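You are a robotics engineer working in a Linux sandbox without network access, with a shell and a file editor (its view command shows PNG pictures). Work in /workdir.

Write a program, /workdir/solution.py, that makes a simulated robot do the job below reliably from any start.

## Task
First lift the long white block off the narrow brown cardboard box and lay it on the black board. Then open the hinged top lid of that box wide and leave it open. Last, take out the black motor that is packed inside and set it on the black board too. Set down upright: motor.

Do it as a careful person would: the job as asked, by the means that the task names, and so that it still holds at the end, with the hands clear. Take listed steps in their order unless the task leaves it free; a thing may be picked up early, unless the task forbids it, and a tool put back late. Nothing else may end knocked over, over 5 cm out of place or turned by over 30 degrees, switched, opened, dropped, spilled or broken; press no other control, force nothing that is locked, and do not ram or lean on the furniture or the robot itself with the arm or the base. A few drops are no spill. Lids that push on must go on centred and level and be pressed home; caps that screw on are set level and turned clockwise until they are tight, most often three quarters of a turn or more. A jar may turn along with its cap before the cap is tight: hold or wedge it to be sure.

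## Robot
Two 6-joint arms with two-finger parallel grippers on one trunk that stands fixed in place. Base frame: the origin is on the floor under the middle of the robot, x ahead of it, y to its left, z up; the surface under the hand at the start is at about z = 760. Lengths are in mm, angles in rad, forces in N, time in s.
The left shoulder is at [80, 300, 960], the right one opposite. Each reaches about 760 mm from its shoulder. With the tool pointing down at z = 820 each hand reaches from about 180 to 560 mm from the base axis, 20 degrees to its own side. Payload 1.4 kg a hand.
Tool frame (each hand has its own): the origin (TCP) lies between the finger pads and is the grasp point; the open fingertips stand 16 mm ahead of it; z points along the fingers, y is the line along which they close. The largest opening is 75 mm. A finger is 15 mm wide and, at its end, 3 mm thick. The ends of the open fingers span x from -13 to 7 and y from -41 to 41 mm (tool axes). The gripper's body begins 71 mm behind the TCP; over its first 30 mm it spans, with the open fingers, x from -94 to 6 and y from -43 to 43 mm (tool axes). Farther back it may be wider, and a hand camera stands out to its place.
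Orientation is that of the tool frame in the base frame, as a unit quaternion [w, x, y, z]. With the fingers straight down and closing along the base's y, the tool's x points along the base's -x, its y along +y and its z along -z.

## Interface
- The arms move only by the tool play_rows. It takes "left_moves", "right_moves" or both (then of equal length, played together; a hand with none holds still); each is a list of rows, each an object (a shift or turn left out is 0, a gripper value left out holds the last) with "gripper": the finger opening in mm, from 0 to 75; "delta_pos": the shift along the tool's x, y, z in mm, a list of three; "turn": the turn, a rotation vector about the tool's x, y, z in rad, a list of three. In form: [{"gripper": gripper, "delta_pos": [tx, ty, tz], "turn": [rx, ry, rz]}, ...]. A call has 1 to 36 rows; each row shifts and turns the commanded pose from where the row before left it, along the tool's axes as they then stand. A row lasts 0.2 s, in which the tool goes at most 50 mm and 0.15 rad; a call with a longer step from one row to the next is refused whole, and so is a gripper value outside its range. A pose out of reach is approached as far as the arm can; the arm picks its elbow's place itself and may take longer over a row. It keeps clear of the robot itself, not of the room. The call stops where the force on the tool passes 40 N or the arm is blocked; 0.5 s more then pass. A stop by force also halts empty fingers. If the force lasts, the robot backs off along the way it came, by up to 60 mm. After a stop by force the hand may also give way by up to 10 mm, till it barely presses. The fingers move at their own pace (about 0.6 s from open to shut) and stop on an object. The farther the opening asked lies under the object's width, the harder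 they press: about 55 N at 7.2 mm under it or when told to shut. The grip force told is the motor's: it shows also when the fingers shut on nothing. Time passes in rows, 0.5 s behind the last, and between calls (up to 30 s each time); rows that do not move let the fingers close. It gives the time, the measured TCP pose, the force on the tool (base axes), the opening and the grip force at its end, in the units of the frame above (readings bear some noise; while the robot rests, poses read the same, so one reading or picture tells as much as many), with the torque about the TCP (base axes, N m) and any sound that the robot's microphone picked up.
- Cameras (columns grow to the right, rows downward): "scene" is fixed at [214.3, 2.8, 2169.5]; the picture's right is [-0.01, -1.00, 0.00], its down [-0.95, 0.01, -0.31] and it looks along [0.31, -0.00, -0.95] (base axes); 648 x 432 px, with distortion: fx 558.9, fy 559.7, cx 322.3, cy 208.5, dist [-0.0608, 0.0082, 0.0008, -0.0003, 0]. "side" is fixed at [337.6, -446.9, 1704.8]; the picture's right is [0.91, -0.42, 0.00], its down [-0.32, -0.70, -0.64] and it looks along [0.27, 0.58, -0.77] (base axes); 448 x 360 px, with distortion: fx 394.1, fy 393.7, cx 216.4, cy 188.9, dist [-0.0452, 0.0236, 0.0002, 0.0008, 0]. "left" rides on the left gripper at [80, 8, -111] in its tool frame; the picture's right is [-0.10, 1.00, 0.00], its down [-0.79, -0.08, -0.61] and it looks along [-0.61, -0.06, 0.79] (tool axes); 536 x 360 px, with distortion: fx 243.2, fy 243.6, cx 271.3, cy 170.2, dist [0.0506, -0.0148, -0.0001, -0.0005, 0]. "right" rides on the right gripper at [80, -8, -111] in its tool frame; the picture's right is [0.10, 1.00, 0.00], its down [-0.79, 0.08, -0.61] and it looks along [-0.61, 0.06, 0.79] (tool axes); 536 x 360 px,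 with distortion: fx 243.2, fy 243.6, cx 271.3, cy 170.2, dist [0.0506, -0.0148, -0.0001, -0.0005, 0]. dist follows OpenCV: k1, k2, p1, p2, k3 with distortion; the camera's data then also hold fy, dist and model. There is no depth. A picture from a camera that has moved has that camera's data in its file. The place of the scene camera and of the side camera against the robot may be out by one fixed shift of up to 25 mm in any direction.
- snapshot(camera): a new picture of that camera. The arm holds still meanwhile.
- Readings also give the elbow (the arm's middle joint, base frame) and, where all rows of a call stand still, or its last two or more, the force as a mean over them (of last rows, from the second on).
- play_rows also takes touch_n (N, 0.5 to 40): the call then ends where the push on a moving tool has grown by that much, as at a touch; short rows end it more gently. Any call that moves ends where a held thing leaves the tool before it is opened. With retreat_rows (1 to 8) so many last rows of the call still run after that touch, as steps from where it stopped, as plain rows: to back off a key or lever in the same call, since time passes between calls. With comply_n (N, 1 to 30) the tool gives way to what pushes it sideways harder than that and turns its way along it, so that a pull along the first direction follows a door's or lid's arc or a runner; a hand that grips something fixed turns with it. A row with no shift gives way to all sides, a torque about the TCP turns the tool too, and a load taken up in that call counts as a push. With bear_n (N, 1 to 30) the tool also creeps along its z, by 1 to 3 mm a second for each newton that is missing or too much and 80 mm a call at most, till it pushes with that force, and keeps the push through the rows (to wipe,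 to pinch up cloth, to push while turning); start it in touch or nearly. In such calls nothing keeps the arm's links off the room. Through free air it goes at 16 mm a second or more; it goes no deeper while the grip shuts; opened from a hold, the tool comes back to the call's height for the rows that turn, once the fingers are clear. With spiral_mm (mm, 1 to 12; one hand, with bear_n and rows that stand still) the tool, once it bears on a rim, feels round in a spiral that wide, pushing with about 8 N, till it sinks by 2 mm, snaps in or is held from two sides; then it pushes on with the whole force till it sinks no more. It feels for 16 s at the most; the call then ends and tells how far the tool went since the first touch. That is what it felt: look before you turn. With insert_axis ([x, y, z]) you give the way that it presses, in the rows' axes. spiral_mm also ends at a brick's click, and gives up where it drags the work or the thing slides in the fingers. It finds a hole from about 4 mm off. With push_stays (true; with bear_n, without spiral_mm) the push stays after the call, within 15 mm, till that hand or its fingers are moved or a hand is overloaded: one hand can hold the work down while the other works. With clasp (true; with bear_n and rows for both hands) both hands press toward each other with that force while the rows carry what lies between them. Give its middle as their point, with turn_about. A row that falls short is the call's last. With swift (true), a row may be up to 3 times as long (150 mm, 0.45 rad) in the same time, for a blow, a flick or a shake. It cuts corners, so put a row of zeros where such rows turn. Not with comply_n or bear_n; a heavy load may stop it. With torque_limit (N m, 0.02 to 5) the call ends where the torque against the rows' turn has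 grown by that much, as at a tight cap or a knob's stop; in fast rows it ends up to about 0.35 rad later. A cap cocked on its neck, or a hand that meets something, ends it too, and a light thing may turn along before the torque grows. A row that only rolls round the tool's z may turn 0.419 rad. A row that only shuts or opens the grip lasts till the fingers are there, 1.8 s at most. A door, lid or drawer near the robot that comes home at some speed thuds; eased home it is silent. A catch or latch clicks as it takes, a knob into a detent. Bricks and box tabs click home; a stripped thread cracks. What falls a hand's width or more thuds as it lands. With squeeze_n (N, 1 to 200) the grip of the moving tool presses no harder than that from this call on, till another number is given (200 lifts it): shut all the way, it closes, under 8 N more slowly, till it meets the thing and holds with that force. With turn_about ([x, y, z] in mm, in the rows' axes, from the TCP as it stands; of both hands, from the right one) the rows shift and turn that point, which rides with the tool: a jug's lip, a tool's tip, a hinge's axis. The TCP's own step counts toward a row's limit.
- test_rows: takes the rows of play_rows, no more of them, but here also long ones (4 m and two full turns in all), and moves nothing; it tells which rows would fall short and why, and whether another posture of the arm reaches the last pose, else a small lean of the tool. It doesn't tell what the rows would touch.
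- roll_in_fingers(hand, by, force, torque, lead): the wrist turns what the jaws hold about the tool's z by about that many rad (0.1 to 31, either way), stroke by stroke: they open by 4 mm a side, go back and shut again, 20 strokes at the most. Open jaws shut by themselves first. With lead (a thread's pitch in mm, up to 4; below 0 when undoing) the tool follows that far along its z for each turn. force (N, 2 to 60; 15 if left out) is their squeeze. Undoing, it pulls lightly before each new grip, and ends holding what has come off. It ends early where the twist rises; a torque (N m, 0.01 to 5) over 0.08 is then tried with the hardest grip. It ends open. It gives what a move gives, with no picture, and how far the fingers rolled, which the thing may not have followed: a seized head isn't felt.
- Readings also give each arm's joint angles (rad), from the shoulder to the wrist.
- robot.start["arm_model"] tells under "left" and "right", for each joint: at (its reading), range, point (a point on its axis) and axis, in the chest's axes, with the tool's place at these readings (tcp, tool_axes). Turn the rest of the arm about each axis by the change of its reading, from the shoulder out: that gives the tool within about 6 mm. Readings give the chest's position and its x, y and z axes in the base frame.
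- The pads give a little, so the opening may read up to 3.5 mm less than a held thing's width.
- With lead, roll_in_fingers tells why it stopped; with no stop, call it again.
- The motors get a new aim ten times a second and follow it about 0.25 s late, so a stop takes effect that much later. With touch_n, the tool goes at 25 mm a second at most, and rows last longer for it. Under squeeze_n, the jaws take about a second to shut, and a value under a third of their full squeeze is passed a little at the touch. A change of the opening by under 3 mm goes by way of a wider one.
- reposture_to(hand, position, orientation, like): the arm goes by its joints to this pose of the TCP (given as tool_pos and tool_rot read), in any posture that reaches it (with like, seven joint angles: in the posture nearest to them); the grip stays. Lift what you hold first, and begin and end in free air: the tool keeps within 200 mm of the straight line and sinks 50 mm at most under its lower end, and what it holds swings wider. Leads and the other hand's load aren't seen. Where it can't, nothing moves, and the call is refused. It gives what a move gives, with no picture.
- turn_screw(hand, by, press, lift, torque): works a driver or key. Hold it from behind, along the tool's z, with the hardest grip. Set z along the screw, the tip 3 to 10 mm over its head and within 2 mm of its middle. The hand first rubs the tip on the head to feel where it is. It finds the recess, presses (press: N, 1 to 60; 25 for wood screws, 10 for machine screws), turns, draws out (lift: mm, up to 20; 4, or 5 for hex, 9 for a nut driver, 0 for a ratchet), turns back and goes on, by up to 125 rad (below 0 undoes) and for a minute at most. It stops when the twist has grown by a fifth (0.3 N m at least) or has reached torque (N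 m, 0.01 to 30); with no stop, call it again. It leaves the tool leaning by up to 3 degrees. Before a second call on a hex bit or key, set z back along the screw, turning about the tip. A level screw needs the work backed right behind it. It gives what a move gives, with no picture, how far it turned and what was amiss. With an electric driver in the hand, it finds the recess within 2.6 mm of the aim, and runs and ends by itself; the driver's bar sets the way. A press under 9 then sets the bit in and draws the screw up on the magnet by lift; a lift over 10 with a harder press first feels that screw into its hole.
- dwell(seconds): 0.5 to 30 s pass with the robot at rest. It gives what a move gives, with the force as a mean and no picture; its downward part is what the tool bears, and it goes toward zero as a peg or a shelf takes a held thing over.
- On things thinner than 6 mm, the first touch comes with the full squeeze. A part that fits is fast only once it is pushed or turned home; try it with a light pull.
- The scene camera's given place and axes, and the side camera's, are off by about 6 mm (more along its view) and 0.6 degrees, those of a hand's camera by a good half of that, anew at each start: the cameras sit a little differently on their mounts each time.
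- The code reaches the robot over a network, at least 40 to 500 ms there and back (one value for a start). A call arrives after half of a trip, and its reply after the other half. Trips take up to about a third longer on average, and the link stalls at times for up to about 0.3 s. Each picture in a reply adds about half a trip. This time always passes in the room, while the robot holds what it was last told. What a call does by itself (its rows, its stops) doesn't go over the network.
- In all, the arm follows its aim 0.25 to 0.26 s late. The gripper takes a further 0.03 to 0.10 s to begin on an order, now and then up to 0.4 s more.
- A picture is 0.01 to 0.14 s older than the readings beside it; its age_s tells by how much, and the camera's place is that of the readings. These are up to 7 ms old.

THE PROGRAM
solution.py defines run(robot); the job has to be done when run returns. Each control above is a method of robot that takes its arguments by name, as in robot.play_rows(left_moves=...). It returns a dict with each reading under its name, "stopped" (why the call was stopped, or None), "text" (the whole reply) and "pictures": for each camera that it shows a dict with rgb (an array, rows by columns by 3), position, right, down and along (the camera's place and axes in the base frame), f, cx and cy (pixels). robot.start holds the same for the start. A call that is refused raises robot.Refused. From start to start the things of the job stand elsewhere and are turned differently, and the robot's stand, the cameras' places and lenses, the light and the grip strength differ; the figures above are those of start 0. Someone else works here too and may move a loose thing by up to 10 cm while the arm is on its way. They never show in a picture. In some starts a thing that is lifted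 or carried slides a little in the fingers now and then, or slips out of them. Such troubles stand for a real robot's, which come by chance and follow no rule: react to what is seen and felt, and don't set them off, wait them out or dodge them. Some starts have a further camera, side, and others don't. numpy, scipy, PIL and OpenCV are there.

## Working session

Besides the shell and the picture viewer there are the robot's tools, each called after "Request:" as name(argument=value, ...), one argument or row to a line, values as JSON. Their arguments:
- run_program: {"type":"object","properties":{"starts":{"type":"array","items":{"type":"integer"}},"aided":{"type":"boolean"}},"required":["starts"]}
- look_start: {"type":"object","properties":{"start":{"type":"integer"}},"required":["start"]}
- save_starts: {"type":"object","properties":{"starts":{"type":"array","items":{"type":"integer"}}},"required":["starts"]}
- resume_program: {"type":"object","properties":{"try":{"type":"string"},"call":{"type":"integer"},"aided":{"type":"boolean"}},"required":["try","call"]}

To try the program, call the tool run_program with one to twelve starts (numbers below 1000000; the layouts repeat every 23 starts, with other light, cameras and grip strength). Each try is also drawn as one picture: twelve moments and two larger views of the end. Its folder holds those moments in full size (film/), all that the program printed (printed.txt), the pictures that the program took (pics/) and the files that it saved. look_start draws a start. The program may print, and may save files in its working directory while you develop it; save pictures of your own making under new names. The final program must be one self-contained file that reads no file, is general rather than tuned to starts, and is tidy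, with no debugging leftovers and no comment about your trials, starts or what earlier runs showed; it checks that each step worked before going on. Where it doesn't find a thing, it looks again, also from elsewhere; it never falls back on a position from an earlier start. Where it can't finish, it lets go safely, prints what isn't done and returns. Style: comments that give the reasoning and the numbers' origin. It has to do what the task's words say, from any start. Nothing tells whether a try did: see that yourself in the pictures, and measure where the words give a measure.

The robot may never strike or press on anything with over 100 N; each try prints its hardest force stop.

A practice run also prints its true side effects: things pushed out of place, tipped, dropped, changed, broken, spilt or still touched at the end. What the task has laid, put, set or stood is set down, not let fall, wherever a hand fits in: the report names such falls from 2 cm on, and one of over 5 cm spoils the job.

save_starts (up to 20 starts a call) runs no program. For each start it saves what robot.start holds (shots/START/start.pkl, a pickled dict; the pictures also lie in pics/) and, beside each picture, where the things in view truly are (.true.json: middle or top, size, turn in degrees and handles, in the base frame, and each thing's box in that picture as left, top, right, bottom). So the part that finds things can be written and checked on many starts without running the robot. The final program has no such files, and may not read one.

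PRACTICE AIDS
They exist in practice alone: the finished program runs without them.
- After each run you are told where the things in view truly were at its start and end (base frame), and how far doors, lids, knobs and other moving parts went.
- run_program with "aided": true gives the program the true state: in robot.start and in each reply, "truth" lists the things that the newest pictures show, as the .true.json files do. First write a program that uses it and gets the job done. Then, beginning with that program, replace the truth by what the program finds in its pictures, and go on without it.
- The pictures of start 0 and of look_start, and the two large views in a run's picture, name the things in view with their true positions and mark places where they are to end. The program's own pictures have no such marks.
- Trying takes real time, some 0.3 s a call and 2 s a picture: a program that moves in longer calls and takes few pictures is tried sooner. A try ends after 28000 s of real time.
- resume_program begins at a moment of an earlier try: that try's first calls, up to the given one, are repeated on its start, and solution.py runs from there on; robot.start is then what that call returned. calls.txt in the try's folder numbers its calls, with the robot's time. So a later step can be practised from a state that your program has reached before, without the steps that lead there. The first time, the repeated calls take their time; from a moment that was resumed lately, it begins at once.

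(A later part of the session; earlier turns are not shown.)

```bash
cd /workdir; sed -n 330,709p p3_job.py
```

```text
            # The fingers lean, so the middle of their pads is over a point 4 mm ahead of the tips.
            holds = np.array(thing.holds) + turn('z', along + skew - pose[3]) @ [-4, 0, 0]
            for lean, roll in product(range(8, 45, 3), (0, -6, 6, -12, 12, -20, 20, -30, 30)):
                axes = attitude(along + skew, lean, roll)
                for rank, hold in enumerate(holds):
                    gap = 99 if on_lid_top else self.clearance(at(pose, hold), axes, parts)
                    cost = 5 * rank + abs(skew) / 2 + abs(lean - thing.lean) / 3 + abs(roll)
                    if gap > -3:
                        grips.append((cost + 3 * max(10 - gap, 0), hold, axes, opening))
        # Out of the box the motor must rise 135 mm, and up there the arm reaches less far. So the
        # lift may drift back, at a cost, but not to within 35 mm of the front wall.
        rises = [np.array([0, 0, 30])]
        if self.in_box(pose[:3]):
            most = max(within(self.box, pose[:3])[0] + BOX[0] / 2 - 35, 0)
            rises = [np.array([-drift, 0, BOX[2] + 22]) for drift in np.linspace(0, most, 4)]
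        plans = [(cost - rise[0] / 6, rise, *grip) for cost, *grip in grips for rise in rises]
        for _, rise, hold, axes, opening in sorted(plans, key=lambda plan: plan[0]):
            if all(self.arm.reaches(at(pose, hold) + shift, axes) for shift in (rise, 0)):
                return hold, axes, opening
        return None

    def close_in(self, thing, pose, hold, axes, opening):
        """Bring the tips to the hold, looking again after every move.

        Returns the thing's pose, or None if it is gone or the arm was stopped.
        """
        arm = self.arm
        over = (thing.size[2] - hold[2] + 8) * UP       # the tips then are 8 mm over its top
        first = at(pose, hold) + over
        first[2] = max(first[2], self.box[2] + BOX[2]) + 35
        self.travel(first, axes, opening)
        for _ in range(7):
            pose = self.follow(thing, pose)
            if pose is None:
                return None
            miss = arm.tip - over - at(pose, hold)
            if np.hypot(*miss[:2]) < 2.5 and abs(miss[2]) < 6:
                break
            # From high up a thing on the table is below the picture, so a long way is halved.
            if not arm.move(at(pose, hold) + over + (miss[2] > 90) * miss[2] / 2 * UP, axes, 12):
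                return None
        # The last stretch goes straight down.
        if not arm.move(at(pose, hold) + 9 * UP, axes, 8):
            return None
        arm.creep(pose[2] + hold[2])
        return pose

    def pick(self, thing, pose, hold, axes, opening):
        arm, pose = self.arm, self.close_in(thing, pose, hold, axes, opening)
        if pose is None:
            return False
        arm.grip(0, thing.squeeze)
        # Between flat pads the thing falls into line with them, whatever the skew and the roll.
        hold = -np.hypot(*hold[:2]), 0, max(arm.tip[2] - pose[2], 0)
        self.held = thing._replace(holds=[hold], lean=arm.lean)
        if thing.outline is MOTOR_SIDE and self.holds():
            self.stand_up()
        return self.holds()

    def draw_out(self, block, pose):
        """Free a block that lies too close to a wall or the board's edge for a finger to pass.

        The shut fingers press on its top and slide it toward the robot, midway between the two.
        False if they can't get at it.
        """
        arm = self.arm
        block = block._replace(holds=[(x, 0, block.size[2] - 6) for x in (-15, -40)], ready=0)
        grip = self.plan_grip(block, pose)
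        if grip and self.close_in(block, pose, *grip) is not None:
            tip, axes, parts = arm.tip - 7 * UP, grip[1], hand_points(0)    # about 5 N
            for back in (0, 25, 25, 25):
                places = at(np.r_[tip, self.box[3]], cuboid([-back], range(-20, 21, 2), [0]))
                free = np.minimum(outside(self.box, BOX, places), 50)
                if not self.on_board(pose[:3]):
                    free = np.minimum(free, outside(self.board, BOARD, places))
                rubs = np.array([max(4 - self.clearance(place, axes, parts), 0) for place in places])
                tip = places[np.argmax(free - 10 * rubs - np.linalg.norm(places - tip, axis=1) / 10)]
                if not arm.move(tip, axes, 6):
                    break
        return grip is not None

    def stand_up(self):
        """Lift the lying motor until it hangs from the end of its shaft, then hold it fast."""
        arm, top = self.arm, self.arm.tip + 70 * UP
        for _ in range(2):
            arm.move(self.drawn_in(top, arm.axes), pace=6)
        self.held = STANDING_MOTOR._replace(holds=[(-4, 0, MOTOR[2] + SHAFT - 8)], lean=arm.lean)
        arm.grip(0)

    def holds(self):
        return self.held.widths[0] < self.arm.opening < self.held.widths[1]

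    # ------------------------------------------------------------------------ setting down

    def held_pose(self):
        heading = self.arm.heading
        return np.r_[self.arm.tip - turn('z', heading) @ self.held.holds[0], heading]

    def room(self, thing, places, heading):
        """How much room a thing and the hand that holds it have at these places on the board."""
        # 60 mm take in the fingers, which open beside the block, and the motor's corners.
        size = max(thing.size[0], 60), 60
        cover = places[:, None] + grid(size, 12) @ turn('z', heading).T
        room = -outside(self.board, BOARD, cover).max(1)
        # What lies there from the start is flat and may be covered if need be; block and motor
        # must stay clear of each other.
        taken = cKDTree(at(self.board, self.taken)[:, :2])
        apart = taken.query(cover[..., :2], distance_upper_bound=60)[0].min(1)
        room = np.minimum(room, apart + LEAST_ROOM + 1)
        others = {'motor': (STANDING_MOTOR, self.kept), **self.placed}
        for name, (other, pose) in others.items():
            if name != thing.name:
                room = np.minimum(room, outside(pose, other.size, cover).min(1))
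        # Hand and camera keep to the board's side of the box, so they can come straight down.
        tip, axes = hand_at(thing, np.r_[0, 0, 0, heading])
        away = self.board_side() * turn('z', self.box[3])[:, 1]
        nearest = ((tip + np.vstack(hand_points(thing.ready)) @ axes.T) @ away).min()
        return np.minimum(room, (places - self.box[:3]) @ away + nearest - BOX[1] / 2)

    def choose_spot(self, thing):
        """A pose on the board with room all round, and near the box, to keep the carry short."""
        places = at(self.board, grid(BOARD, 12) + BOARD[2] * UP)
        spots = []
        for swing in (-40, -20, 0, 20):
            room = self.room(thing, places, self.box[3] + swing)
            score = np.minimum(room, 30) - 0.05 * np.linalg.norm(places - self.box[:3], axis=1)
            spots += [(s - 0.05 * abs(swing), np.r_[place, self.box[3] + swing])
                      for s, place in zip(score[room > LEAST_ROOM], places[room > LEAST_ROOM])]
        farthest = np.inf
        for _, spot in sorted(spots, key=lambda entry: -entry[0]):
            tip, axes = hand_at(thing, spot)
            distance = np.hypot(*(tip - self.arm.shoulder)[:2])
            if distance < farthest:
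                if self.arm.reaches(tip + 45 * UP, axes):
                    return spot
                farthest = distance - 5
        raise Unfinished(f'there is no room for the {thing.name} on the board')

    def carry(self, tip, axes, pace=20):
        """Go there with what is held, or as near as the arm reaches. False if it slipped out."""
        if self.arm.move(self.drawn_in(tip, axes), axes, pace):
            return self.holds()
        self.arm.grip(0, self.held.squeeze)
        if self.holds():
            raise Unfinished(f'the arm was stopped while it carried the {self.held.name}')
        return False

    def lift_clear(self, spot):
        """Lift the thing; from anywhere but beside the box, go on over its rim to the board."""
        tip, axes = self.arm.tip, self.arm.axes
        local = within(self.box, tip)
        beside = local[1] * self.board_side() > BOX[1] / 2
        high = self.box[2] + 25 + (BOARD[2] if beside else BOX[2])
        if self.in_box(tip):
            tip = at(self.box, local * [1, 0, 1])
        # The arm sags by some 25 mm under the motor; the next move makes up for that.
        for _ in range(3):
            if self.held_pose()[2] < high - 8:
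                if not self.carry(np.r_[tip[:2], high + self.held.holds[0][2]], axes, 12):
                    return False
        if beside:
            return True
        across = [within(self.box, self.held_pose()[:3])[0], within(self.box, spot[:3])[1], 0]
        return self.carry(*hand_at(self.held, np.r_[at(self.box, across)[:2], high, spot[3]]), 45)

    def put(self):
        """Carry what is held to the board and set it down. False if it slipped out."""
        thing = self.held
        spot = self.choose_spot(thing)
        if not self.lift_clear(spot):
            return False
        for _ in range(6):
            view = self.arm.view()
            view.hide(at(self.held_pose(), corners(thing.size)), 14)
            self.see_board(view)
            if self.room(thing, spot[None, :3], spot[3])[0] < LEAST_ROOM / 2:
                spot = self.choose_spot(thing)
            miss = self.held_pose()[:3] - spot[:3]
            if np.hypot(*miss[:2]) < 8 and miss[2] < 45:
                break
            if not self.carry(*hand_at(thing, spot + [0, 0, 30, 0])):
                return False
        if not (self.carry(*hand_at(thing, spot + [0, 0, 12, 0]), 8) and self.touch_down(spot[2])):
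            return False
        pose = self.held_pose()
        self.placed[thing.name] = thing, np.r_[pose[:2], spot[2], pose[3]]
        self.let_go(max(thing.ready, 30))
        return True

    def touch_down(self, level):
        """Lower until the hand no longer follows. False if the thing slipped out.

        The joints' friction hides a light touch from the force reading. But the arm is soft, about
        0.7 N/mm, so 3 mm steps press gently, and two of them without effect mean that it stands.
        Well above the expected level, where a sticking joint is the likelier cause, it takes four.
        """
        arm = self.arm
        heights = [arm.tip[2]]
        while self.holds():
            arm.move(arm.tip - 3 * UP)
            heights.append(arm.tip[2])
            steps = 2 if self.held_pose()[2] < level + 7 else 4
            if len(heights) > steps and heights[-1 - steps] - heights[-1] < 0.7 * steps:
                return self.holds()
        return False

    def let_go(self, opening):
        arm = self.arm
        arm.grip(min(opening, WIDE))
        self.held = None
        if arm.tip[2] < OVER_ALL - 35:
            arm.move(self.drawn_in(arm.tip + 35 * UP, arm.axes), pace=12)

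    def rests_on_board(self, thing, pose):
        """Whether a thing that was seen is wholly on the board, the motor upright."""
        return ((thing.name == 'block' or thing is STANDING_MOTOR)
                and self.on_board(at(pose, corners(thing.size))))

    def transfer(self, name):
        """Whatever slips out of the fingers is looked for, taken up again and properly set down."""
        for _ in range(10):
            found = name in self.placed and self.look_round(name, [self.placed.pop(name)[1][:3]])
            if found and self.rests_on_board(*found):
                break
            found = found or self.look_at_box(name) or self.look_round(name)
            if not found:
                raise Unfinished(f'the {name} was not found')
            grip = self.plan_grip(*found)
            if grip:
                if not (self.pick(*found, *grip) and self.put()):
                    self.let_go(max(self.arm.opening, found[0].ready))
            elif self.rests_on_board(*found):
                print(f'The {name} came to rest on the board, where the hand cannot take it again.')
                break
            elif name == 'motor' or not self.draw_out(*found):
                raise Unfinished(f'the {name} lies where the hand cannot take it')
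        else:
            raise Unfinished(f'the {name} could not be set on the board')
        self.placed[name] = found

    # ------------------------------------------------------------------------ the lid

    def gape(self, view):
        """How far the lid is open, up to AJAR: the dark mouth ends at the flap's lower edge.

        Under 5 degrees the flap is still behind the front wall and the lid counts as shut.
        """
        for angle in range(7, AJAR):
            points = [on_lid(angle, LID_LENGTH, side, FLAP) for side in (-24, -12, 0, 12, 24)]
            if sample(view.rgb[..., 1], view.pixel(at(self.box, points))).min() > 115:
                return angle if angle > 7 else 0
        return AJAR

    def lid_angle(self):
        """A lid that leans back is told by its two sides, whose spacing depends on the angle."""
        view = self.view_of_box()
        image, shares = card(view.rgb)[1], {}
        for angle in range(100, 155, 5):
            sides = Outline(card, [Edge(on_lid(angle, 40, s * BOX[1] / 2),
                                        on_lid(angle, LID_LENGTH, s * BOX[1] / 2), (0, s, 0), 30)
                                   for s in (1, -1)])
            pixels, normals, _ = project(view, sides, np.r_[self.box, 0, 0])
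            gaps, contrast = find_edges(image, pixels, normals, sides.slit, 4)
            seen = view.shows(pixels).reshape(2, -1).all(0)
            clear = (contrast > 9).reshape(2, -1).all(0)
            agree = np.exp(-gaps.reshape(2, -1).sum(0) ** 2 / 2) * clear
            shares[angle] = agree[seen].sum() / max(seen.sum(), 8)
        best = max(shares, key=shares.get)
        gape = self.gape(view)
        return best if shares[best] > 0.4 and gape > 12 else gape

    def pinch_lid(self, depth):
        """Take the lid by its two side edges, with the tips depth mm under its top."""
        arm = self.arm
        goal = on_lid(self.lid, PINCH) + (CARD / 2 - depth) * UP
        arm.move(at(self.box, goal + 28 * UP), attitude(self.box[3], 22))
        self.see_box(arm.view())
        for _ in range(3):
            # The open fingers pass the box by only 2 mm a side, so they are centred above it.
            for _ in range(6):
                arm.move(at(self.box, goal + 8 * UP), attitude(self.box[3], 22), 6)
                if not self.see_box(arm.view()):
                    return False
                miss = within(self.box, arm.tip) - goal
                if abs(miss[0]) < 5 and abs(miss[1]) < 1.2 and miss[2] > depth + 1:
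                    break
            arm.creep(self.box[2] + goal[2])
            self.see_box(arm.view())
            if -2 < within(self.box, arm.tip)[2] - goal[2] < 1:
                break
        # So light a grip carries the lid, but slides over the walls rather than lift the box.
        arm.grip(0, 2.5)
        return abs(arm.opening - BOX[1]) < 5

    def raise_lid(self, depth):
        """The lid has no lip, so it is pinched and swung up until fingers fit under it.

        Returns by how much the next pinch should go deeper, should this one have failed.
        """
        arm, deeper = self.arm, 1
        if self.pinch_lid(depth):
            axes, first = attitude(self.box[3], 22), self.lid
            for angle in (first + 12, AJAR):
                arm.move(at(self.box, on_lid(angle, PINCH)), axes, 8)
                if arm.opening < BOX[1] - 5:
                    break
                if not self.gape(arm.view()):
                    # The fingers have the walls too and are lifting the box: put it back.
                    arm.move(at(self.box, on_lid(first, PINCH)), axes, 5)
                    deeper = -0.7
                    break
        arm.grip(WIDE)
        arm.move(arm.tip + turn('z', self.box[3]) @ [-45, 0, 30], pace=15)
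        return deeper

    def push_lid(self):
        """Swing the lid over from below with the shut fingers, held nearly level.

        The hand is rolled a quarter turn. That puts the fingers' slim side under the lid's flap
        and takes the camera, which would hang below them, away from the rim.
        """
        arm, box, mouth = self.arm, self.box, np.array([-BOX[0] / 2, 0, BOX[2]])
        # So near the shoulder and so low, the wrist doesn't bend up much further.
        axes = attitude(box[3], 65) @ turn('z', -90)
        arm.grip(0)
        for height in (90, 45):
            arm.move(at(box, mouth + [-45, 0, height]), axes)
        # Turning the hand so far changes the readings' error by up to 20 mm and 5 degrees. What
        # counts is where the mouth now seems to be. From the side the board hides the box's foot.
        fit = locate(self.below_lid(arm.view()), OPEN_BOX, box, (35, 35, 35, 8, 7), True)
        if fit.share() > 0.5:
            box = box + np.r_[at(fit.pose, mouth) - at(box, mouth), 0]
        arm.move(at(box, mouth + [-25, 0, 28]), axes, 15)
        # The tips keep 45 mm from the lid's end, or more where that is needed to stay in reach.
        # They end 10 degrees short of its stop, where a push would shift the box instead.
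        for angle in (12, 30, 45, 60, 75, 90, 105, 120, 130, 140):
            radius = np.interp(angle, (90, 140), (LID_LENGTH - 45, 125))
            axes = attitude(box[3], np.interp(angle, (12, 75), (65, 80))) @ turn('z', -90)
            while radius > 95 and not arm.reaches(at(box, on_lid(angle, radius)), axes):
                radius -= 5
            if not arm.move(self.drawn_in(at(box, on_lid(angle, radius)), axes), axes, 15):
                break
        # The first of these moves also takes off whatever strain the push has left in the arm.
        arm.move(arm.tip + turn('z', box[3]) @ [-50, 0, 40])
        arm.move(at(box, [-60, 0, BOX[2] + 140]), attitude(box[3], 45), 40, WIDE)

    def open_lid(self):
        depth = CARD + 0.3
        for _ in range(8):
            self.lid = self.lid_angle()
            if self.lid >= LID_WIDE:
                return
            if self.lid < AJAR - 5:
                depth = np.clip(depth + self.raise_lid(depth), 1, 4.5)
            else:
                self.push_lid()
            self.lid = AJAR     # until it is seen: the box's fit for this holds at any angle
        raise Unfinished('the lid could not be opened wide')


def run(robot):
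    job = Job(robot)
    steps = [('the block on the board', lambda: job.transfer('block')),
             ('the lid wide open', job.open_lid),
             ('the motor upright on the board', lambda: job.transfer('motor'))]
    done = set()
    try:
        job.survey()
        # Each step first looks whether it is done. Coming round again to the first two shows
        # whether they still hold at the end.
        for name, step in steps + steps[:2]:
            done.discard(name)
            step()
            done.add(name)
    except (Unfinished, robot.Refused) as reason:
        print(f'Not done: {", ".join(name for name, _ in steps if name not in done)} ({reason}).')
    try:
        job.withdraw()
    except (Unfinished, robot.Refused) as reason:
        print(f'The hand could not be taken away ({reason}).')
```

```bash
cd /workdir; cat dbg.py; cat x7.py; cat x2.py; cat x5.py; cat summ.py; cat ed.py; ls; ls tries | tail -20
```

```text
# ===== development only =====
import pickle,sys,traceback
np.set_printoptions(precision=1,suppress=True,linewidth=220)
_log=open('log.txt','w');_n=[0];_cur={}
def L(*a): print(*a,file=_log,flush=True)
def _tr(r):
    out=[]
    for t in r.get('truth',[]):
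        n=t['name']
        if n=='cardboard box lid': out.append(f"lid {t['now']}")
        if n=='cardboard box': out.append(f"box {t['centre']} {t['yaw']} {t['tilt']}")
        if n=='black board': out.append(f"board {t['centre'][:2]} {t['yaw']}")
        if 'motor' in n: out.append(f"motor {t['centre']} {t.get('yaw')} {t.get('tilt')}")
        if n=='white block': out.append(f"block {t['centre']} top {t.get('top_z')}")
    return ' | '.join(out).replace('.0','').replace(', ',',')
_play=Arm.play
def play(s,rows,**o):
    r=_play(s,rows,**o);a=s.axes
    L('   t%.0f'%s.reading['time'],sys._getframe(1).f_code.co_name.replace('<genexpr>','mv'),len(rows),'tip',s.tip,'aim',_cur.get('aim'),'lean %.0f'%np.degrees(np.arccos(-a[2,2])),'bend %.0f'%np.degrees(s.reading['left_joint angles'][3]-.244),'F',np.round(s.reading['left_ft_force']).astype(int),'op',s.opening,s.reading['stopped'] or '',s.reading['text'][s.reading['text'].find('sound'):][:80] if 'sound' in s.reading['text'] else '')
    _cur['aim']=None
    return r
Arm.play=play
_move=Arm.move
def move(s,tip,*a,**k): _cur['aim']=tip;return _move(s,tip,*a,**k)
Arm.move=move
_view=Arm.view
def view(s):
    rob=s.robot;got={}
    class P:
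        def snapshot(_,**k): got['r']=rob.snapshot(**k);return got['r']
    s.robot=P();v=_view(s);s.robot=rob;_n[0]+=1;v.n=_n[0]
    pickle.dump(dict(picture=got['r']['pictures']['left'],place=v.place,axes=v.axes,pivot=v.pivot,clear=v.clear,truth=got['r'].get('truth'),tip=s.tip,tool=s.axes,box=_cur['job'].box,board=_cur['job'].board),open('view%03d.pkl'%v.n,'wb'))
    L('  view',v.n,_tr(got['r']));return v
Arm.view=view
_locate=locate
def locate(view,outline,pose,spread,wide=False):
    f=_locate(view,outline,pose,spread,wide);name=[k for k,v in globals().items() if v is outline]
    L('     fit',name[:1],'W' if wide else '',f.pose,f.tilt,'%.2f'%f.share(),f.seen.sum())
    if not hasattr(view,'n'): _n[0]+=1;view.n=_n[0]
    if not hasattr(view,'im'): view.im=np.ascontiguousarray(np.abs(view.rgb[:,:,::-1]).astype(np.uint8))
    for q,a,g in zip(project(view,outline,np.r_[f.pose,f.tilt])[0],f.seen,f.found):
        if a: cv2.circle(view.im,tuple(np.int32(q*16)),14,(0,200,0) if g else (0,0,255),-1,cv2.LINE_AA,4)
    cv2.imwrite('ov%03d%s.jpg'%(view.n,'_left' if view.im.shape[1]==536 else ''),view.im)
    return f
def _wrap(name):
    fn=getattr(Job,name)
    def w(s,*a,**k):
        _cur['job']=s
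        L('>',name,*[x.name if isinstance(x,Thing) else x for x in a if isinstance(x,(Thing,int,float,str))])
        try: r=fn(s,*a,**k)
        except Exception as e:
            L('< EXC',name,repr(e));raise
        if name=='plan_grip' and r: ax=r[1];L('< plan_grip',r[0],'head %.0f lean %.0f roll %.0f'%tuple(np.degrees([np.arctan2(-ax[0,1],ax[1,1]),np.arctan2(-ax[2,0],-ax[2,2]),np.arcsin(ax[2,1])])),r[2])
        elif isinstance(r,tuple): L('<',name,r[1],r[0].size,r[0].ready)
        elif not isinstance(r,View): L('<',name,r)
        return r
    setattr(Job,name,w)
for _m in 'survey calibrate align_with_box look_at_box look_round plan_grip pick put choose_spot touch_down rests_on_board gape lid_angle pinch_lid raise_lid push_lid open_lid transfer withdraw stand_up draw_out'.split():
    if hasattr(Job,_m): _wrap(_m)
_grip=Arm.grip
def grip(s,opening,squeeze=200):
    j=_cur.get('job')
    if squeeze<5: L('PINCH at',within(j.box,s.tip)-[0,0,115])
    _grip(s,opening,squeeze)
Arm.grip=grip

# experiment: lay the block in the gap, against the board's edge or the box's wall, then recover
def run(robot):
    job=Job(robot);job.survey();arm=job.arm
    k=int(robot.start['left_tool_pos'][0]*10+robot.start['left_tool_pos'][1]*10)%2
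    found=job.look_at_box('block');job.pick(*found,*job.plan_grip(*found))
    th=job.held;B=job.box
    ys=np.arange(-36,-200,-1.);edge=ys[np.argmax(outside(job.board,BOARD,at(B,cuboid([-10],ys,[0])))<0)]
    print('gap',-35.5-edge,'mode',k)
    roll=25
    y=max((edge-35.5)/2,edge+22) if edge<-75 else -70
    z=0 if edge<-75 else 17
    arm.move(arm.tip+25*UP);ax=attitude(B[3],th.lean,roll)
    arm.move(at(B,[-20,y-15,140]),ax,15);arm.move(at(B,[-20,y,z+25]),ax,10);arm.move(at(B,[-20,y,z+12]),ax,10);arm.creep(B[2]+z+2)
    arm.grip(32);job.held=None;arm.move(arm.tip+[0,-15,40],pace=10)
    found=job.look_round('block');th,pose=found;L('> SETUP')
    # push it over with the shut fingers on its top
    b=th._replace(holds=[(0,0,th.size[2]-6)],ready=0);g=job.plan_grip(b,pose)
    if edge<-75 and job.close_in(b,pose,*g) is not None:
      loc=within(B,arm.tip);loc[1]=(edge+11) if k and not z else -35.5-16;loc[2]-=7
      for _ in range(2): arm.move(at(B,loc),g[1] if k else attitude(B[3],35,28),6)
      arm.move(arm.tip+[0,-10,40],pace=10)
    L('> transfer TEST')
    try: job.transfer('block')
    except Unfinished as e: print(e)
    job.withdraw()

_touch=Job.touch_down
def tilted(job,level):
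    if job.held.name!='motor' or _cur.get('tipped'): return _touch(job,level)
    _cur['tipped']=1;arm=job.arm;s=job.robot.start
    k=int(s['left_tool_pos'][0]*10+s['left_tool_pos'][1]*10+SHIFT)
    h,roll,dl=WAYS_DOWN[k%len(WAYS_DOWN)];print('tip over',h,roll,dl)
    p=arm.tip*[1,1,0]+[0,-15,level+75];_cur['p']=p
    arm.move(p,attitude(arm.heading+h,job.lean),10)
    arm.move(p,attitude(arm.heading,job.lean+dl,roll),10)
    arm.creep(level+(48 if roll else 52));arm.grip(30);arm.move(arm.tip+60*UP,pace=10)
    return False
Job.touch_down=tilted
WAYS_DOWN=((0,-55,0),(0,0,50),(-45,-55,0),(-45,0,50),(0,55,0),(30,55,0),(-50,55,0));SHIFT=0

def restore(robot,n,f):
    class R:
        start=pickle.load(open(f'/workdir/shots/{n}/start.pkl','rb'))
        play_rows=staticmethod(robot.play_rows);snapshot=staticmethod(robot.snapshot)
    job=Job(R);_cur['job']=job;arm=job.arm;d=pickle.load(open(f,'rb'))
    arm.play([{}]);arm.twist=arm.axes.T@d['tool'];job.box,job.board=d['box'],d['board']
    arm.mount=((d['place']-d['pivot'])@d['tool'],d['tool'].T@d['axes']);return job
def run(robot):
    job=restore(robot,3,'/workdir/runs/023_start3/view023.pkl');job.lid=27;job.lid_angle()
    mv=Arm.move
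    def m(s,*a,**k):
        r=mv(s,*a,**k);L('  truth',_tr(robot.snapshot(camera='scene')));robot.snapshot(camera='left');return r
    Arm.move=m
    job.push_lid()
import sys,glob,re
for d in sorted(sum([glob.glob('runs/'+a+'*') for a in sys.argv[1:]],[])):
    t=open(d+'/log.txt').read().split('\n');out=[]
    for l in t:
        m=re.match(r'< (pick|put|look_at_box|look_round|stand_up|draw_out|rests_on_board|lid_angle|pinch_lid|touch_down|EXC) ?(.*)',l)
        if m: out.append(m[1].replace('look_','')[:5]+':'+('ok' if m[2].startswith('[') else m[2][:60].replace('True','T')))
    print(d[5:],' '.join(out))
def ed(f,*pairs):
    p=open(f).read()
    for a,b in pairs:
        if isinstance(a,tuple):
            i=p.index(a[0]);j=p.index(a[1],i);p=p[:i]+b+p[j:]
        else:
            assert p.count(a)==1,(p.count(a),a);p=p.replace(a,b)
    open(f,'w').write(p)
build.sh
calib2.py
calib_fingers.py
cam.py
data.py
dbg.py
devbase.py
devvis.py
e1.py
e2.py
e3.py
e4.py
e5.py
e6.py
e7.py
e8.py
e9.py
ed.py
kin.py
log.txt
mk.sh
mont.py
off.py
old
p0_head.py
p1_vision.py
p2_arm.py
p3_job.py
pics
pushstat.py
runs
shots
solution.py
start0
summ.py
t1.py
t10.py
t11.py
t12.py
t13.py
t14.py
t15.py
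t16.py
t17.py
t18.py
t19.py
t2.py
t20.py
t21.py
t22.py
t23.py
t24.py
t25.py
t26.py
t3.py
t4.py
t5.py
t6.py
t7.py
t8.py
t9.py
tool_list.py
v
vis.py
x1.py
x2.py
x3.py
x4.py
x5.py
x6.py
x7.pyls: cannot access 'tries': No such file or directory
```

```bash
cd /workdir; ls runs | tail -12; ls runs/030_start0; sed -n '/transfer TEST/,$p' runs/030_start0/log.txt | cut -c1-170 | head -120
```

```text
028_start71
029_start0
029_start1
029_start20
029_start6
029_start8
030_start0
030_start1
030_start20
030_start6
030_start8
sol_v1.py
calls.txt
film
film.png
log.txt
ov001.jpg
ov002_left.jpg
ov003_left.jpg
ov004_left.jpg
ov005_left.jpg
ov006_left.jpg
ov007_left.jpg
ov008_left.jpg
ov009_left.jpg
ov010_left.jpg
ov011_left.jpg
ov012_left.jpg
ov013_left.jpg
ov014_left.jpg
ov015_left.jpg
ov016_left.jpg
ov017_left.jpg
ov018_left.jpg
ov019_left.jpg
ov020_left.jpg
ov021_left.jpg
ov022_left.jpg
ov023_left.jpg
ov024_left.jpg
ov025_left.jpg
ov026_left.jpg
ov027_left.jpg
ov028_left.jpg
ov029_left.jpg
ov030_left.jpg
ov031_left.jpg
ov032_left.jpg
ov033_left.jpg
ov034_left.jpg
ov035_left.jpg
ov036_left.jpg
ov037_left.jpg
ov038_left.jpg
ov039_left.jpg
ov040_left.jpg
ov041_left.jpg
ov042_left.jpg
ov043_left.jpg
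ov044_left.jpg
ov045_left.jpg
pics
printed.txt
solution.py
view003.pkl
view004.pkl
view005.pkl
view006.pkl
view007.pkl
view008.pkl
view009.pkl
view010.pkl
view011.pkl
view012.pkl
view013.pkl
view014.pkl
view015.pkl
view016.pkl
view017.pkl
view018.pkl
view019.pkl
view020.pkl
view021.pkl
view022.pkl
view023.pkl
view024.pkl
view025.pkl
view026.pkl
view027.pkl
view028.pkl
view029.pkl
view030.pkl
view031.pkl
view032.pkl
view033.pkl
view034.pkl
view035.pkl
view036.pkl
view037.pkl
view038.pkl
view039.pkl
view040.pkl
view041.pkl
view042.pkl
view043.pkl
view044.pkl
view045.pkl
> transfer TEST
> transfer block
> look_at_box block
   t68 mv 9 tip [ 474.7  159.8 1000.5] aim [476.2 158.5 998.8] lean 17 bend 37 F [0 0 1] op 75.3  
  view 11 
     fit ['SHUT_BOX']  [591.  157.5 763.9  -0.1] [-0.1  0. ] 0.98 108
     fit ['BLOCK_FLAT'] W [545.3 120.7 878.5 -11. ] [-0.  0.] 0.21 43
     fit ['BLOCK_ON_EDGE'] W [551.2 115.5 878.5 -12.3] [-0.  0.] 0.24 42
< look_at_box None
> look_round block
   t71 mv 4 tip [458.5  38.  938.6] aim [459.2  38.9 938.9] lean 14 bend 31 F [-8  5 -3] op 75.3  
  view 12 
     fit ['BOARD_TOP']  [511.1 -83.1 764.8   9.9] [ 0.1 -0.2] 0.91 45
     fit ['BLOCK_FLAT'] W [505.7 -73.2 780.9 -80.4] [-0. -0.] 0.30 43
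     fit ['BLOCK_ON_EDGE'] W [512.5 -67.9 780.4 -71. ] [ 0. -0.] 0.31 42
     fit ['BLOCK_FLAT'] W [580.2  99.3 763.9   2.6] [-0. -0.] 0.62 37
     fit ['BLOCK_ON_EDGE'] W [574.8  88.9 763.9   2.6] [ 0. -0.] 0.54 37
     fit ['BLOCK_FLAT'] W [638.8 289.5 764.  -57. ] [ 0. -0.] 0.55 20
     fit ['BLOCK_ON_EDGE'] W [633.1 285.8 763.9 -56.7] [ 0. -0.] 0.55 20
   t78 mv 6 tip [ 303.1 -114.8  942.4] aim [ 304.3 -116.5  938.9] lean 14 bend 30 F [-2  4 -2] op 75.3  
  view 13 
     fit ['BOARD_TOP']  [506.6 -83.4 765.9  10.3] [-0.1  0.8] 0.93 67
     fit ['BLOCK_FLAT'] W [ 349.9 -245.8  780.9   11.3] [-0.  0.] 0.23 43
     fit ['BLOCK_ON_EDGE'] W [ 349.4 -243.1  780.9   11.3] [0. 0.] 0.26 42
     fit ['BLOCK_FLAT'] W [536.3 -37.3 781.1  10.9] [ 0. -0.] 0.15 40
     fit ['BLOCK_ON_EDGE'] W [528.2 -39.1 781.1  12.2] [ 0. -0.] 0.14 42
     fit ['BLOCK_FLAT'] W [573.4 105.9 764.1   4.3] [ 0. -0.] 0.91 23
     fit ['BLOCK_ON_EDGE'] W [566.  101.4 764.    4.3] [ 0. -0.] 0.91 22
< look_round [573.4 105.9 764.1   4.3] (118, 24, 16) 44
> plan_grip block
< plan_grip None
> rests_on_board block
< rests_on_board False
> draw_out block
> plan_grip block
< plan_grip [-44.   0.  10.] head 4 lean 32 roll 20 0.0
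   t88 mv 8 tip [527.7 101.9 932.9] aim [529.5 102.6 933. ] lean 37 bend 36 F [-9  6 -3] op 0.0  
   t88 mv 1 tip [529.7 102.8 906.7] aim [529.5 102.6 911.9] lean 37 bend 42 F [ 5 -4  3] op 0.0  
  view 14 
     fit ['BLOCK_FLAT']  [578.2 106.1 771.5   4.2] [-0.1 -0.1] 0.13 38
< draw_out True
> look_at_box block
   t89 mv 1 tip [529.9 102.1 938. ] aim [529.7 102.8 933. ] lean 38 bend 35 F [-10   6  -4] op 0.0  
   t91 mv 5 tip [476.  159.1 989.8] aim [476.  157.8 998.9] lean 15 bend 36 F [-2  0 -3] op 75.2  
  view 15 
     fit ['SHUT_BOX']  [591.4 157.5 764.2  -0.2] [ 0.  -0.1] 1.00 108
     fit ['BLOCK_FLAT'] W [545.6 121.2 878.9 -11.7] [-0.  0.] 0.21 43
     fit ['BLOCK_ON_EDGE'] W [551.9 115.6 878.7 -12.6] [-0.  0.] 0.24 42
< look_at_box None
> look_round block
   t94 mv 4 tip [463.1  41.8 950.4] aim [459.4  39.  939.2] lean 16 bend 31 F [ 2 -1  0] op 75.2  
  view 16 
     fit ['BOARD_TOP']  [513.  -80.5 764.5   9.8] [-0.2 -0.1] 0.91 46
     fit ['BLOCK_FLAT'] W [501.4 -12.1 780.7 -87.4] [-0.  0.] 0.23 43
     fit ['BLOCK_ON_EDGE'] W [498.5  -7.3 780.8 -84.4] [-0. -0.] 0.31 42
     fit ['BLOCK_FLAT'] W [506.8 -71.5 781.3 -80.4] [-0. -0.] 0.33 43
     fit ['BLOCK_ON_EDGE'] W [513.6 -66.3 780.8 -71.2] [ 0. -0.] 0.31 42
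     fit ['BLOCK_FLAT'] W [580.7 100.8 764.7   2.6] [ 0. -0.] 0.61 38
     fit ['BLOCK_ON_EDGE'] W [577.   96.1 764.1   1.8] [ 0. -0.] 0.52 42
     fit ['BLOCK_FLAT'] W [666.3 316.  764.6 -56.9] [ 0. -0.] 0.50 30
     fit ['BLOCK_ON_EDGE'] W [663.9 312.6 764.6 -56.3] [ 0. -0.] 0.54 28
   t101 mv 6 tip [ 300.8 -119.5  943.3] aim [ 304.3 -116.4  939.2] lean 14 bend 27 F [ 1  1 -1] op 75.2  
  view 17 
     fit ['BOARD_TOP']  [505.7 -83.2 765.8  10.3] [-0.4  0.7] 0.93 67
     fit ['BLOCK_FLAT'] W [ 349.7 -246.7  781.2   11.3] [-0. -0.] 0.26 43
     fit ['BLOCK_ON_EDGE'] W [ 349.2 -244.2  781.2   11.2] [-0. -0.] 0.26 42
     fit ['BLOCK_FLAT'] W [512.5 -71.9 781.1 -55. ] [-0. -0.] 0.27 22
     fit ['BLOCK_ON_EDGE'] W [527.2 -39.3 781.5  11.2] [ 0. -0.] 0.14 42
     fit ['BLOCK_FLAT'] W [571.9 104.8 764.5   4.4] [ 0. -0.] 0.91 23
     fit ['BLOCK_ON_EDGE'] W [564.7 100.3 764.4   4.4] [ 0. -0.] 0.91 22
< look_round [571.9 104.8 764.5   4.4] (118, 24, 16) 44
> plan_grip block
< plan_grip None
> rests_on_board block
< rests_on_board False
> draw_out block
> plan_grip block
< plan_grip [-44.   0.  10.] head 4 lean 32 roll 20 0.0
   t110 mv 8 tip [525.8 101.1 934.5] aim [528.  101.5 933. ] lean 37 bend 37 F [-5  2 -1] op 0.0  
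   t111 mv 1 tip [530.2 100.5 911.4] aim [528.  101.5 912.2] lean 38 bend 42 F [ 5 -3  2] op 0.0  
  view 18 
     fit ['BLOCK_FLAT']  [579.3 105.1 772.3   2.7] [-0.1 -0.1] 0.53 38
   t113 mv 6 tip [529.3 100.6 856.2] aim [528.  101.5 849.9] lean 38 bend 53 F [ 1 -2  3] op 0.0  
  view 19 
     fit ['BLOCK_FLAT']  [564.5 103.3 778.5   3.8] [-0.1 -0.2] 0.88 43
   t115 mv 5 tip [520.7 104.1 802.5] aim [520.6 100.4 802.5] lean 37 bend 62 F [ 0 -1  2] op 0.0  
  view 20 
     fit ['BLOCK_FLAT']  [558.7 101.1 776.5   3.8] [-0. -0.] 0.75 24
   t116 mv 1 tip [516.3  98.2 800.2] aim [514.8  98.2 800.5] lean 37 bend 63 F [1 0 1] op 0.0  
  view 21 
     fit ['BLOCK_FLAT']  [559.8 100.1 774.9   4.1] [ 0. -0.] 0.74 23
   t117 mv 1 tip [514.4  97.2 793.9] aim [515.9  97.  793.9] lean 37 bend 63 F [-2  1  2] op 0.0  
   t118 mv 1 tip [514.6  97.  790.9] aim [514.4  97.2 790.9] lean 37 bend 63 F [0 0 1] op 0.0  
   t119 mv 1 tip [515.1  96.9 788.2] aim [514.6  97.  787.9] lean 37 bend 63 F [ 0 -1  1] op 0.0  
   t120 mv 1 tip [514.6  96.9 785.4] aim [515.1  96.9 785.9] lean 37 bend 64 F [-4  4  2] op 0.0  
   t121 mv 1 tip [514.6  96.8 785.6] aim [514.6  96.9 787.4] lean 37 bend 64 F [0 0 2] op 0.0  
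   t122 mv 2 tip [515.   99.  780.6] aim [514.6 100.8 778.6] lean 37 bend 65 F [-1  0  2] op 0.0  
   t124 mv 5 tip [485.7 101.  765.8] aim [489.6  96.9 778.6] lean 36 bend 72 F [ 4 -2 -2] op 0.0  
   t125 mv 5 tip [464.8  95.4 778.5] aim [464.6  97.  778.6] lean 37 bend 78 F [ 7 -4 -2] op 0.0  
   t127 mv 6 tip [438.4 115.3 778.4] aim [439.7 115.1 778.6] lean 37 bend 89 F [ 4 -4 -2] op 0.0  
< draw_out True
> look_at_box block
   t129 mv 6 tip [436.1 117.7 929.5] aim [438.4 115.3 933. ] lean 37 bend 72 F [ 1  0 -2] op 0.0  
   t131 mv 5 tip [ 476.3  157.4 1012.9] aim [476.4 157.9 999.2] lean 18 bend 34 F [ 2 -1  2] op 75.0  
  view 22 
     fit ['SHUT_BOX']  [591.5 157.7 764.1  -0. ] [0.2 0. ] 0.87 97
     fit ['BLOCK_FLAT'] W [664.5  89.9 878.2 -20.9] [0. 0.] 0.53 43
     fit ['BLOCK_ON_EDGE'] W [552.6 115.6 878.6 -15. ] [0. 0.] 0.24 42
< look_at_box None
> look_round block
   t134 mv 4 tip [459.9  38.3 938.5] aim [459.9  39.  939.1] lean 14 bend 31 F [-10   6  -4] op 75.0  
  view 23 
     fit ['BOARD_TOP']  [510.2 -82.3 765.2  10.2] [-0.  -0.3] 0.93 46
     fit ['BLOCK_FLAT'] W [506.2 -72.5 781.1 -80.2] [-0. -0.] 0.30 43
     fit ['BLOCK_ON_EDGE'] W [513.1 -67.1 780.6 -70.6] [ 0. -0.] 0.31 42
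     fit ['BLOCK_FLAT'] W [579.6 104.4 764.1   0.2] [-0. -0.] 0.88 26
     fit ['BLOCK_ON_EDGE'] W [575.1 100.4 764.1   0.2] [-0. -0.] 0.52 42
     fit ['BLOCK_FLAT'] W [638.2 288.6 764.2 -56.7] [ 0. -0.] 0.55 20
     fit ['BLOCK_ON_EDGE'] W [632.5 284.9 764.1 -56.5] [ 0. -0.] 0.55 20
< look_round [579.6 104.4 764.1   0.2] (118, 24, 16) 44
```

```bash
cd /workdir; sed -n '/transfer TEST/,$p' runs/030_start0/log.txt | cut -c1-170 | sed -n '120,400p' | grep -v "W \[" 
```

```text
< look_round [579.6 104.4 764.1   0.2] (118, 24, 16) 44
> plan_grip block
< plan_grip None
> rests_on_board block
< rests_on_board False
> draw_out block
> plan_grip block
< plan_grip [-19.   0.  10.] head 0 lean 26 roll 20 0.0
   t142 mv 5 tip [510.2 100.8 934.3] aim [512.6 104.4 933. ] lean 32 bend 32 F [-4  3  0] op 0.0  
   t143 mv 1 tip [526.7 104.6 911.9] aim [524.6 104.4 912.1] lean 32 bend 32 F [-8  4 -2] op 0.0  
  view 24 
     fit ['BLOCK_FLAT']  [575.4 109.5 769.1   2.6] [-0.1 -0. ] 0.63 43
   t145 mv 6 tip [552.8 111.8 851.8] aim [556.4 108.6 852.5] lean 32 bend 32 F [-8  4 -1] op 0.0  
  view 25 
     fit ['BLOCK_FLAT']  [567.6 108.  780.7   1.7] [-0.2 -0.1] 0.95 43
   t147 mv 4 tip [551.8 110.4 802.3] aim [548.6 107.5 804.7] lean 33 bend 42 F [ 6 -4  1] op 0.0  
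  view 26 
     fit ['BLOCK_FLAT']  [564.1 106.1 778.    1. ] [ 0. -0.] 0.93 28
   t148 mv 1 tip [542.1 109.4 792.1] aim [545.1 105.8 802. ] lean 32 bend 45 F [11 -5 -1] op 0.0  
  view 27 
     fit ['BLOCK_FLAT']  [563.4 104.3 776.3   0.7] [-0. -0.] 0.86 22
   t149 mv 1 tip [542.  102.5 798.5] aim [544.4 104.  800.3] lean 32 bend 45 F [ 0  0 -2] op 0.0  
  view 28 
     fit ['BLOCK_FLAT']  [563.  104.6 776.6   1.8] [-0. -0.] 0.89 27
   t150 mv 1 tip [545.9 100.9 800.4] aim [544.  104.  795.6] lean 33 bend 44 F [ 9 -6 -1] op 0.0  
   t151 mv 1 tip [547.2 100.7 800.1] aim [545.9 100.9 797.4] lean 33 bend 44 F [ 2  0 -1] op 0.0  
   t152 mv 1 tip [547.6 100.4 797.9] aim [547.2 100.7 797.1] lean 33 bend 45 F [ 3 -3  1] op 0.0  
   t153 mv 1 tip [548.2 100.5 796.1] aim [547.6 100.4 794.9] lean 33 bend 45 F [2 0 0] op 0.0  
   t154 mv 1 tip [548.6  99.8 794.4] aim [548.2 100.5 793.1] lean 33 bend 46 F [ 6 -4  0] op 0.0  
   t154 mv 1 tip [549.4  99.7 794. ] aim [548.6  99.8 791.4] lean 33 bend 46 F [0 1 0] op 0.0  
   t155 mv 1 tip [550.5  99.3 792.6] aim [549.4  99.7 791. ] lean 33 bend 46 F [ 1 -1  2] op 0.0  
   t156 mv 1 tip [547.1 102.3 794.2] aim [550.5  99.3 802.9] lean 33 bend 46 F [-1  0  0] op 0.0  
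   t157 mv 2 tip [550.4  97.1 795.4] aim [547.1  98.3 787.2] lean 33 bend 43 F [-10   7   1] op 0.0  
   t159 mv 5 tip [518.6 100.5 775.7] aim [522.1  98.3 787.2] lean 32 bend 54 F [ 0  1 -1] op 0.0  
   t160 mv 5 tip [496.3  96.9 787.3] aim [497.1  98.3 787.2] lean 32 bend 62 F [ 9 -6 -2] op 0.0  
   t162 mv 5 tip [473.3  96.  787.9] aim [472.1  96.3 787.2] lean 33 bend 70 F [ 6 -4 -2] op 0.0  
< draw_out True
> look_at_box block
   t164 mv 5 tip [471.1  96.4 930.1] aim [473.3  96.  933. ] lean 32 bend 49 F [-2  1 -3] op 0.0  
   t165 mv 4 tip [ 476.2  157.3 1007.8] aim [476.5 157.7 999.1] lean 18 bend 37 F [-2  0 -2] op 74.9  
  view 29 
     fit ['SHUT_BOX']  [591.1 156.9 764.1  -0.2] [-0.1 -0.1] 0.86 97
< look_at_box None
> look_round block
   t168 mv 4 tip [456.9  40.2 942.6] aim [459.1  38.4 939.1] lean 14 bend 31 F [-12   6  -5] op 74.9  
  view 30 
     fit ['BOARD_TOP']  [511.  -82.4 764.3  10.1] [-0.1 -0.2] 0.98 46
< look_round [570.9 107.  764.1   0.1] (118, 24, 16) 44
> plan_grip block
< plan_grip None
> rests_on_board block
< rests_on_board False
> draw_out block
> plan_grip block
< plan_grip [-18.9  -1.   10. ] head 15 lean 32 roll 20 0.0
   t177 mv 6 tip [514.8 103.3 931.3] aim [516.1 105.9 933. ] lean 36 bend 30 F [-8  5 -4] op 0.1  
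   t178 mv 1 tip [524.9 105.2 912.3] aim [528.1 105.9 912.1] lean 37 bend 29 F [-10   6  -2] op 0.1  
  view 31 
     fit ['BLOCK_FLAT']  [584.3 113.  762.7   3. ] [ 0.1 -0.1] 0.86 43
   t181 mv 7 tip [570.5 111.4 849.1] aim [565.5 111.  849.5] lean 38 bend 20 F [ 2 -2  1] op 0.1  
  view 32 
     fit ['BLOCK_FLAT']  [598.8 115.9 759.6   3.7] [ 0.1 -0.1] 0.86 43
   t183 mv 6 tip [581.2 114.2 790.6] aim [580.1 113.6 783.6] lean 38 bend 26 F [-1  0  2] op 0.1  
  view 33 
     fit ['BLOCK_FLAT']  [599.1 111.8 767.1   4. ] [-0.  0.] 0.77 30
   t184 mv 1 tip [579.1 111.7 785.9] aim [580.4 109.4 791.1] lean 37 bend 22 F [-9  5  0] op 0.1  
  view 34 
     fit ['BLOCK_FLAT']  [599.2 110.5 769.    4.4] [-0. -0.] 0.78 27
   t185 mv 1 tip [581.9 108.4 794. ] aim [580.5 108.  793. ] lean 37 bend 20 F [-11   7   0] op 0.1  
  view 35 
     fit ['BLOCK_FLAT']  [599.4 108.2 769.8   4.1] [-0. -0.] 0.81 31
   t186 mv 1 tip [581.3 106.  794.3] aim [580.6 105.8 793.8] lean 37 bend 18 F [-6  4  1] op 0.1  
  view 36 
     fit ['BLOCK_FLAT']  [599.5 107.  770.4   4.2] [-0. -0.] 0.81 31
   t187 mv 1 tip [581.5 103.5 791.7] aim [580.7 104.6 789.4] lean 37 bend 18 F [ 1 -1  2] op 0.1  
   t188 mv 1 tip [579.9 103.5 786.7] aim [581.5 103.5 788.7] lean 37 bend 19 F [2 0 1] op 0.1  
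   t189 mv 1 tip [579.8 102.5 782.9] aim [579.9 103.5 783.7] lean 37 bend 20 F [-1  1  2] op 0.1  
   t189 mv 1 tip [579.8 102.6 780.6] aim [579.8 102.5 781.2] lean 37 bend 20 F [ 7 -3  1] op 0.1  
   t190 mv 1 tip [579.8 103.  783. ] aim [579.8 102.6 782.6] lean 37 bend 20 F [-11   8   1] op 0.1  
   t192 mv 3 tip [592.4  86.4 793.8] aim [579.8  87.  776. ] lean 39 bend 4 F [-4  3  4] op 0.1  
   t194 mv 7 tip [546.9  92.4 760.4] aim [554.8  83.1 776. ] lean 37 bend 28 F [10 -5  3] op 0.1  
   t195 mv 5 tip [528.3  98.5 774.2] aim [529.8 103.2 776. ] lean 37 bend 51 F [ 8 -7  0] op 0.1  
   t197 mv 4 tip [504.3  99.  773.6] aim [504.8 101.3 776. ] lean 36 bend 60 F [ 2 -1  0] op 0.1  
< draw_out True
> look_at_box block
   t199 mv 6 tip [503.3 100.8 940.4] aim [504.3  99.  933. ] lean 36 bend 32 F [-10   8  -3] op 0.1  
   t200 mv 5 tip [475.8 155.7 986.5] aim [476.1 157.3 999.1] lean 14 bend 36 F [-8  2 -6] op 74.8  
  view 37 
     fit ['SHUT_BOX']  [590.8 159.  765.4   0.1] [-0.2  0. ] 0.87 108
< look_at_box None
> look_round block
   t203 mv 4 tip [458.9  41.3 949.6] aim [459.5  40.2 940.4] lean 15 bend 31 F [-2  1 -1] op 74.8  
  view 38 
     fit ['BOARD_TOP']  [510.8 -82.2 765.1  10.2] [ 0.2 -0.3] 1.00 48
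< look_round [504.2 108.7 765.8  -0.6] (118, 24, 16) 44
> plan_grip block
< plan_grip [-33.9   1.   -3. ] head -16 lean 44 roll 0 45.55215193804365
> pick block 45.55215193804365
   t210 mv 5 tip [472.4 104.8 927. ] aim [470.3 110.1 933. ] lean 43 bend 95 F [ 5 -3  2] op 45.9  
   t211 mv 1 tip [468.4 110.4 912.6] aim [470.3 110.1 913.4] lean 44 bend 100 F [ 6 -4  2] op 45.9  
  view 39 
     fit ['BLOCK_FLAT']  [508.4 111.8 767.   -0.5] [ 0.  -0.1] 0.50 17
   t213 mv 6 tip [473.6 110.3 860.8] aim [470.3 110.1 851.2] lean 45 bend 107 F [ 0 -1  2] op 45.9  
  view 40 
     fit ['BLOCK_FLAT']  [507.9 111.6 766.2  -0.5] [ 0. -0.] 0.55 33
   t215 mv 6 tip [471.9 109.6 792.5] aim [470.3 110.1 789.8] lean 45 bend 112 F [-3  1  4] op 45.9  
  view 41 
     fit ['BLOCK_FLAT']  [518.7  97.4 757.6  -4.2] [-0.   0.1] 0.53 43
   t217 mv 3 tip [475.6 110.1 778.3] aim [470.3 110.1 771.8] lean 45 bend 112 F [-7  2  5] op 45.9  
   t218 mv 1 tip [476.7 109.6 776.5] aim [475.6 110.1 775.3] lean 46 bend 112 F [-6  2  7] op 45.9  
   t219 mv 1 tip [478.4 108.8 774.9] aim [476.7 109.6 773.5] lean 46 bend 112 F [-4  2  7] op 46.0  
   t220 mv 1 tip [478.3 108.9 771.7] aim [478.4 108.8 771.9] lean 46 bend 112 F [-2  0  5] op 46.0  
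   t220 mv 1 tip [478.7 108.9 768.5] aim [478.3 108.9 768.7] lean 46 bend 112 F [-3  0  4] op 45.8  
   t221 mv 1 tip [480.1 108.2 767.3] aim [478.7 108.9 765.5] lean 46 bend 112 F [-5  0  5] op 45.8  
   t222 mv 1 tip [481.4 107.6 766.4] aim [480.1 108.2 764.3] lean 47 bend 112 F [-4  1  7] op 45.8  
   t223 mv 1 tip [483.7 106.9 766. ] aim [481.4 107.6 763.9] lean 48 bend 112 F [-4  0  6] op 45.8  
   t224 mv 1 tip [484.2 106.8 765.5] aim [483.7 106.9 763.8] lean 48 bend 112 F [-6  0  8] op 45.9  
   t224 mv 1 tip [484.4 106.9 764.9] aim [484.2 106.8 763.6] lean 48 bend 112 F [-6  2 11] op 45.9  
   t225 mv 1 tip [484.4 107.1 766.6] aim [484.4 106.9 776.2] lean 48 bend 112 F [-2 -1  2] op 45.9  
   t228 grip 1 tip [484.  108.3 766.6] aim None lean 47 bend 112 F [0 0 2] op 22.7  
< pick True
> put
> choose_spot block
< choose_spot [602.9 -77.9 782.1   0.1]
   t229 mv 4 tip [465.6 114.7 783.9] aim [484.  108.3 808.1] lean 42 bend 111 F [ 0  0 -3] op 22.4  
   t231 mv 3 tip [481.2 108.2 805. ] aim [484.  108.3 808.1] lean 46 bend 110 F [-1  1 -4] op 22.4  
  view 42 
     fit ['BOARD_TOP']  [512.3 -81.  765.1  10.9] [ 0. -1.] 0.94 31
   t234 mv 11 tip [576.8 -81.5 833.1] aim [569.1 -78.  812.9] lean 49 bend 41 F [-11  10   0] op 22.4  
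  view 43 
     fit ['BOARD_TOP']  [511.2 -82.7 765.   10.8] [-0.7  0.7] 1.00 31
   t235 mv 2 tip [571.1 -77.2 815.4] aim [569.1 -78.  812.9] lean 47 bend 41 F [-6  8  1] op 22.4  
  view 44 
     fit ['BOARD_TOP']  [510.5 -83.7 765.1  10.9] [-0.5  1. ] 1.00 25
   t236 mv 3 tip [568.3 -76.6 795.6] aim [569.1 -78.  794.9] lean 47 bend 43 F [-3  2  3] op 22.4  
> touch_down 782.1446664965008
   t237 mv 1 tip [568.9 -77.1 793.9] aim [568.3 -76.6 792.6] lean 47 bend 43 F [-6  5  2] op 22.4  
   t238 mv 1 tip [567.1 -77.  788.6] aim [568.9 -77.1 790.9] lean 47 bend 43 F [-4  3  1] op 22.4  
   t239 mv 1 tip [567.8 -77.7 786.8] aim [567.1 -77.  785.6] lean 47 bend 43 F [ 4 -3  0] op 22.4  
   t240 mv 1 tip [567.8 -77.7 784. ] aim [567.8 -77.7 783.8] lean 47 bend 43 F [-1  1  2] op 22.4  
   t241 mv 1 tip [568.6 -78.5 782.7] aim [567.8 -77.7 781. ] lean 47 bend 43 F [ 2 -1  2] op 22.4  
   t241 mv 1 tip [569.6 -79.4 782.6] aim [568.6 -78.5 779.7] lean 48 bend 44 F [ 2 -2  3] op 22.4  
   t242 mv 1 tip [570.8 -79.5 782.6] aim [569.6 -79.4 779.6] lean 48 bend 44 F [ 3 -3  2] op 22.4  
< touch_down True
   t243 grip 1 tip [571.2 -77.9 782.5] aim None lean 48 bend 44 F [ 0 -1  2] op 44.4  
   t245 mv 3 tip [564.  -71.8 785.7] aim [571.2 -77.9 817.5] lean 46 bend 43 F [ 2  0 -3] op 44.4  
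< put True
> look_round block
   t246 mv 5 tip [541.9 -72.3 941.2] aim [540.  -71.8 933. ] lean 46 bend 28 F [-3  4 -3] op 44.4  
   t248 mv 6 tip [370.2 -66.4 938.8] aim [369.7 -65.8 940.4] lean 14 bend 30 F [-4  4 -3] op 74.9  
  view 45 
     fit ['BOARD_TOP']  [508.6 -84.3 765.7  10.4] [-0.2  0.4] 1.00 61
< look_round [587.1 -81.8 780.    2.2] (118, 24, 16) 44
> rests_on_board block
< rests_on_board True
< transfer None
> withdraw
   t253 grip 1 tip [368.7 -66.9 939.2] aim None lean 14 bend 30 F [ 0 -1  0] op 74.9  
   t256 mv 10 tip [363.4 299.7 950.5] aim [360.1 300.  949.4] lean 11 bend 86 F [ 4 -1  1] op 74.9  
< withdraw None
```

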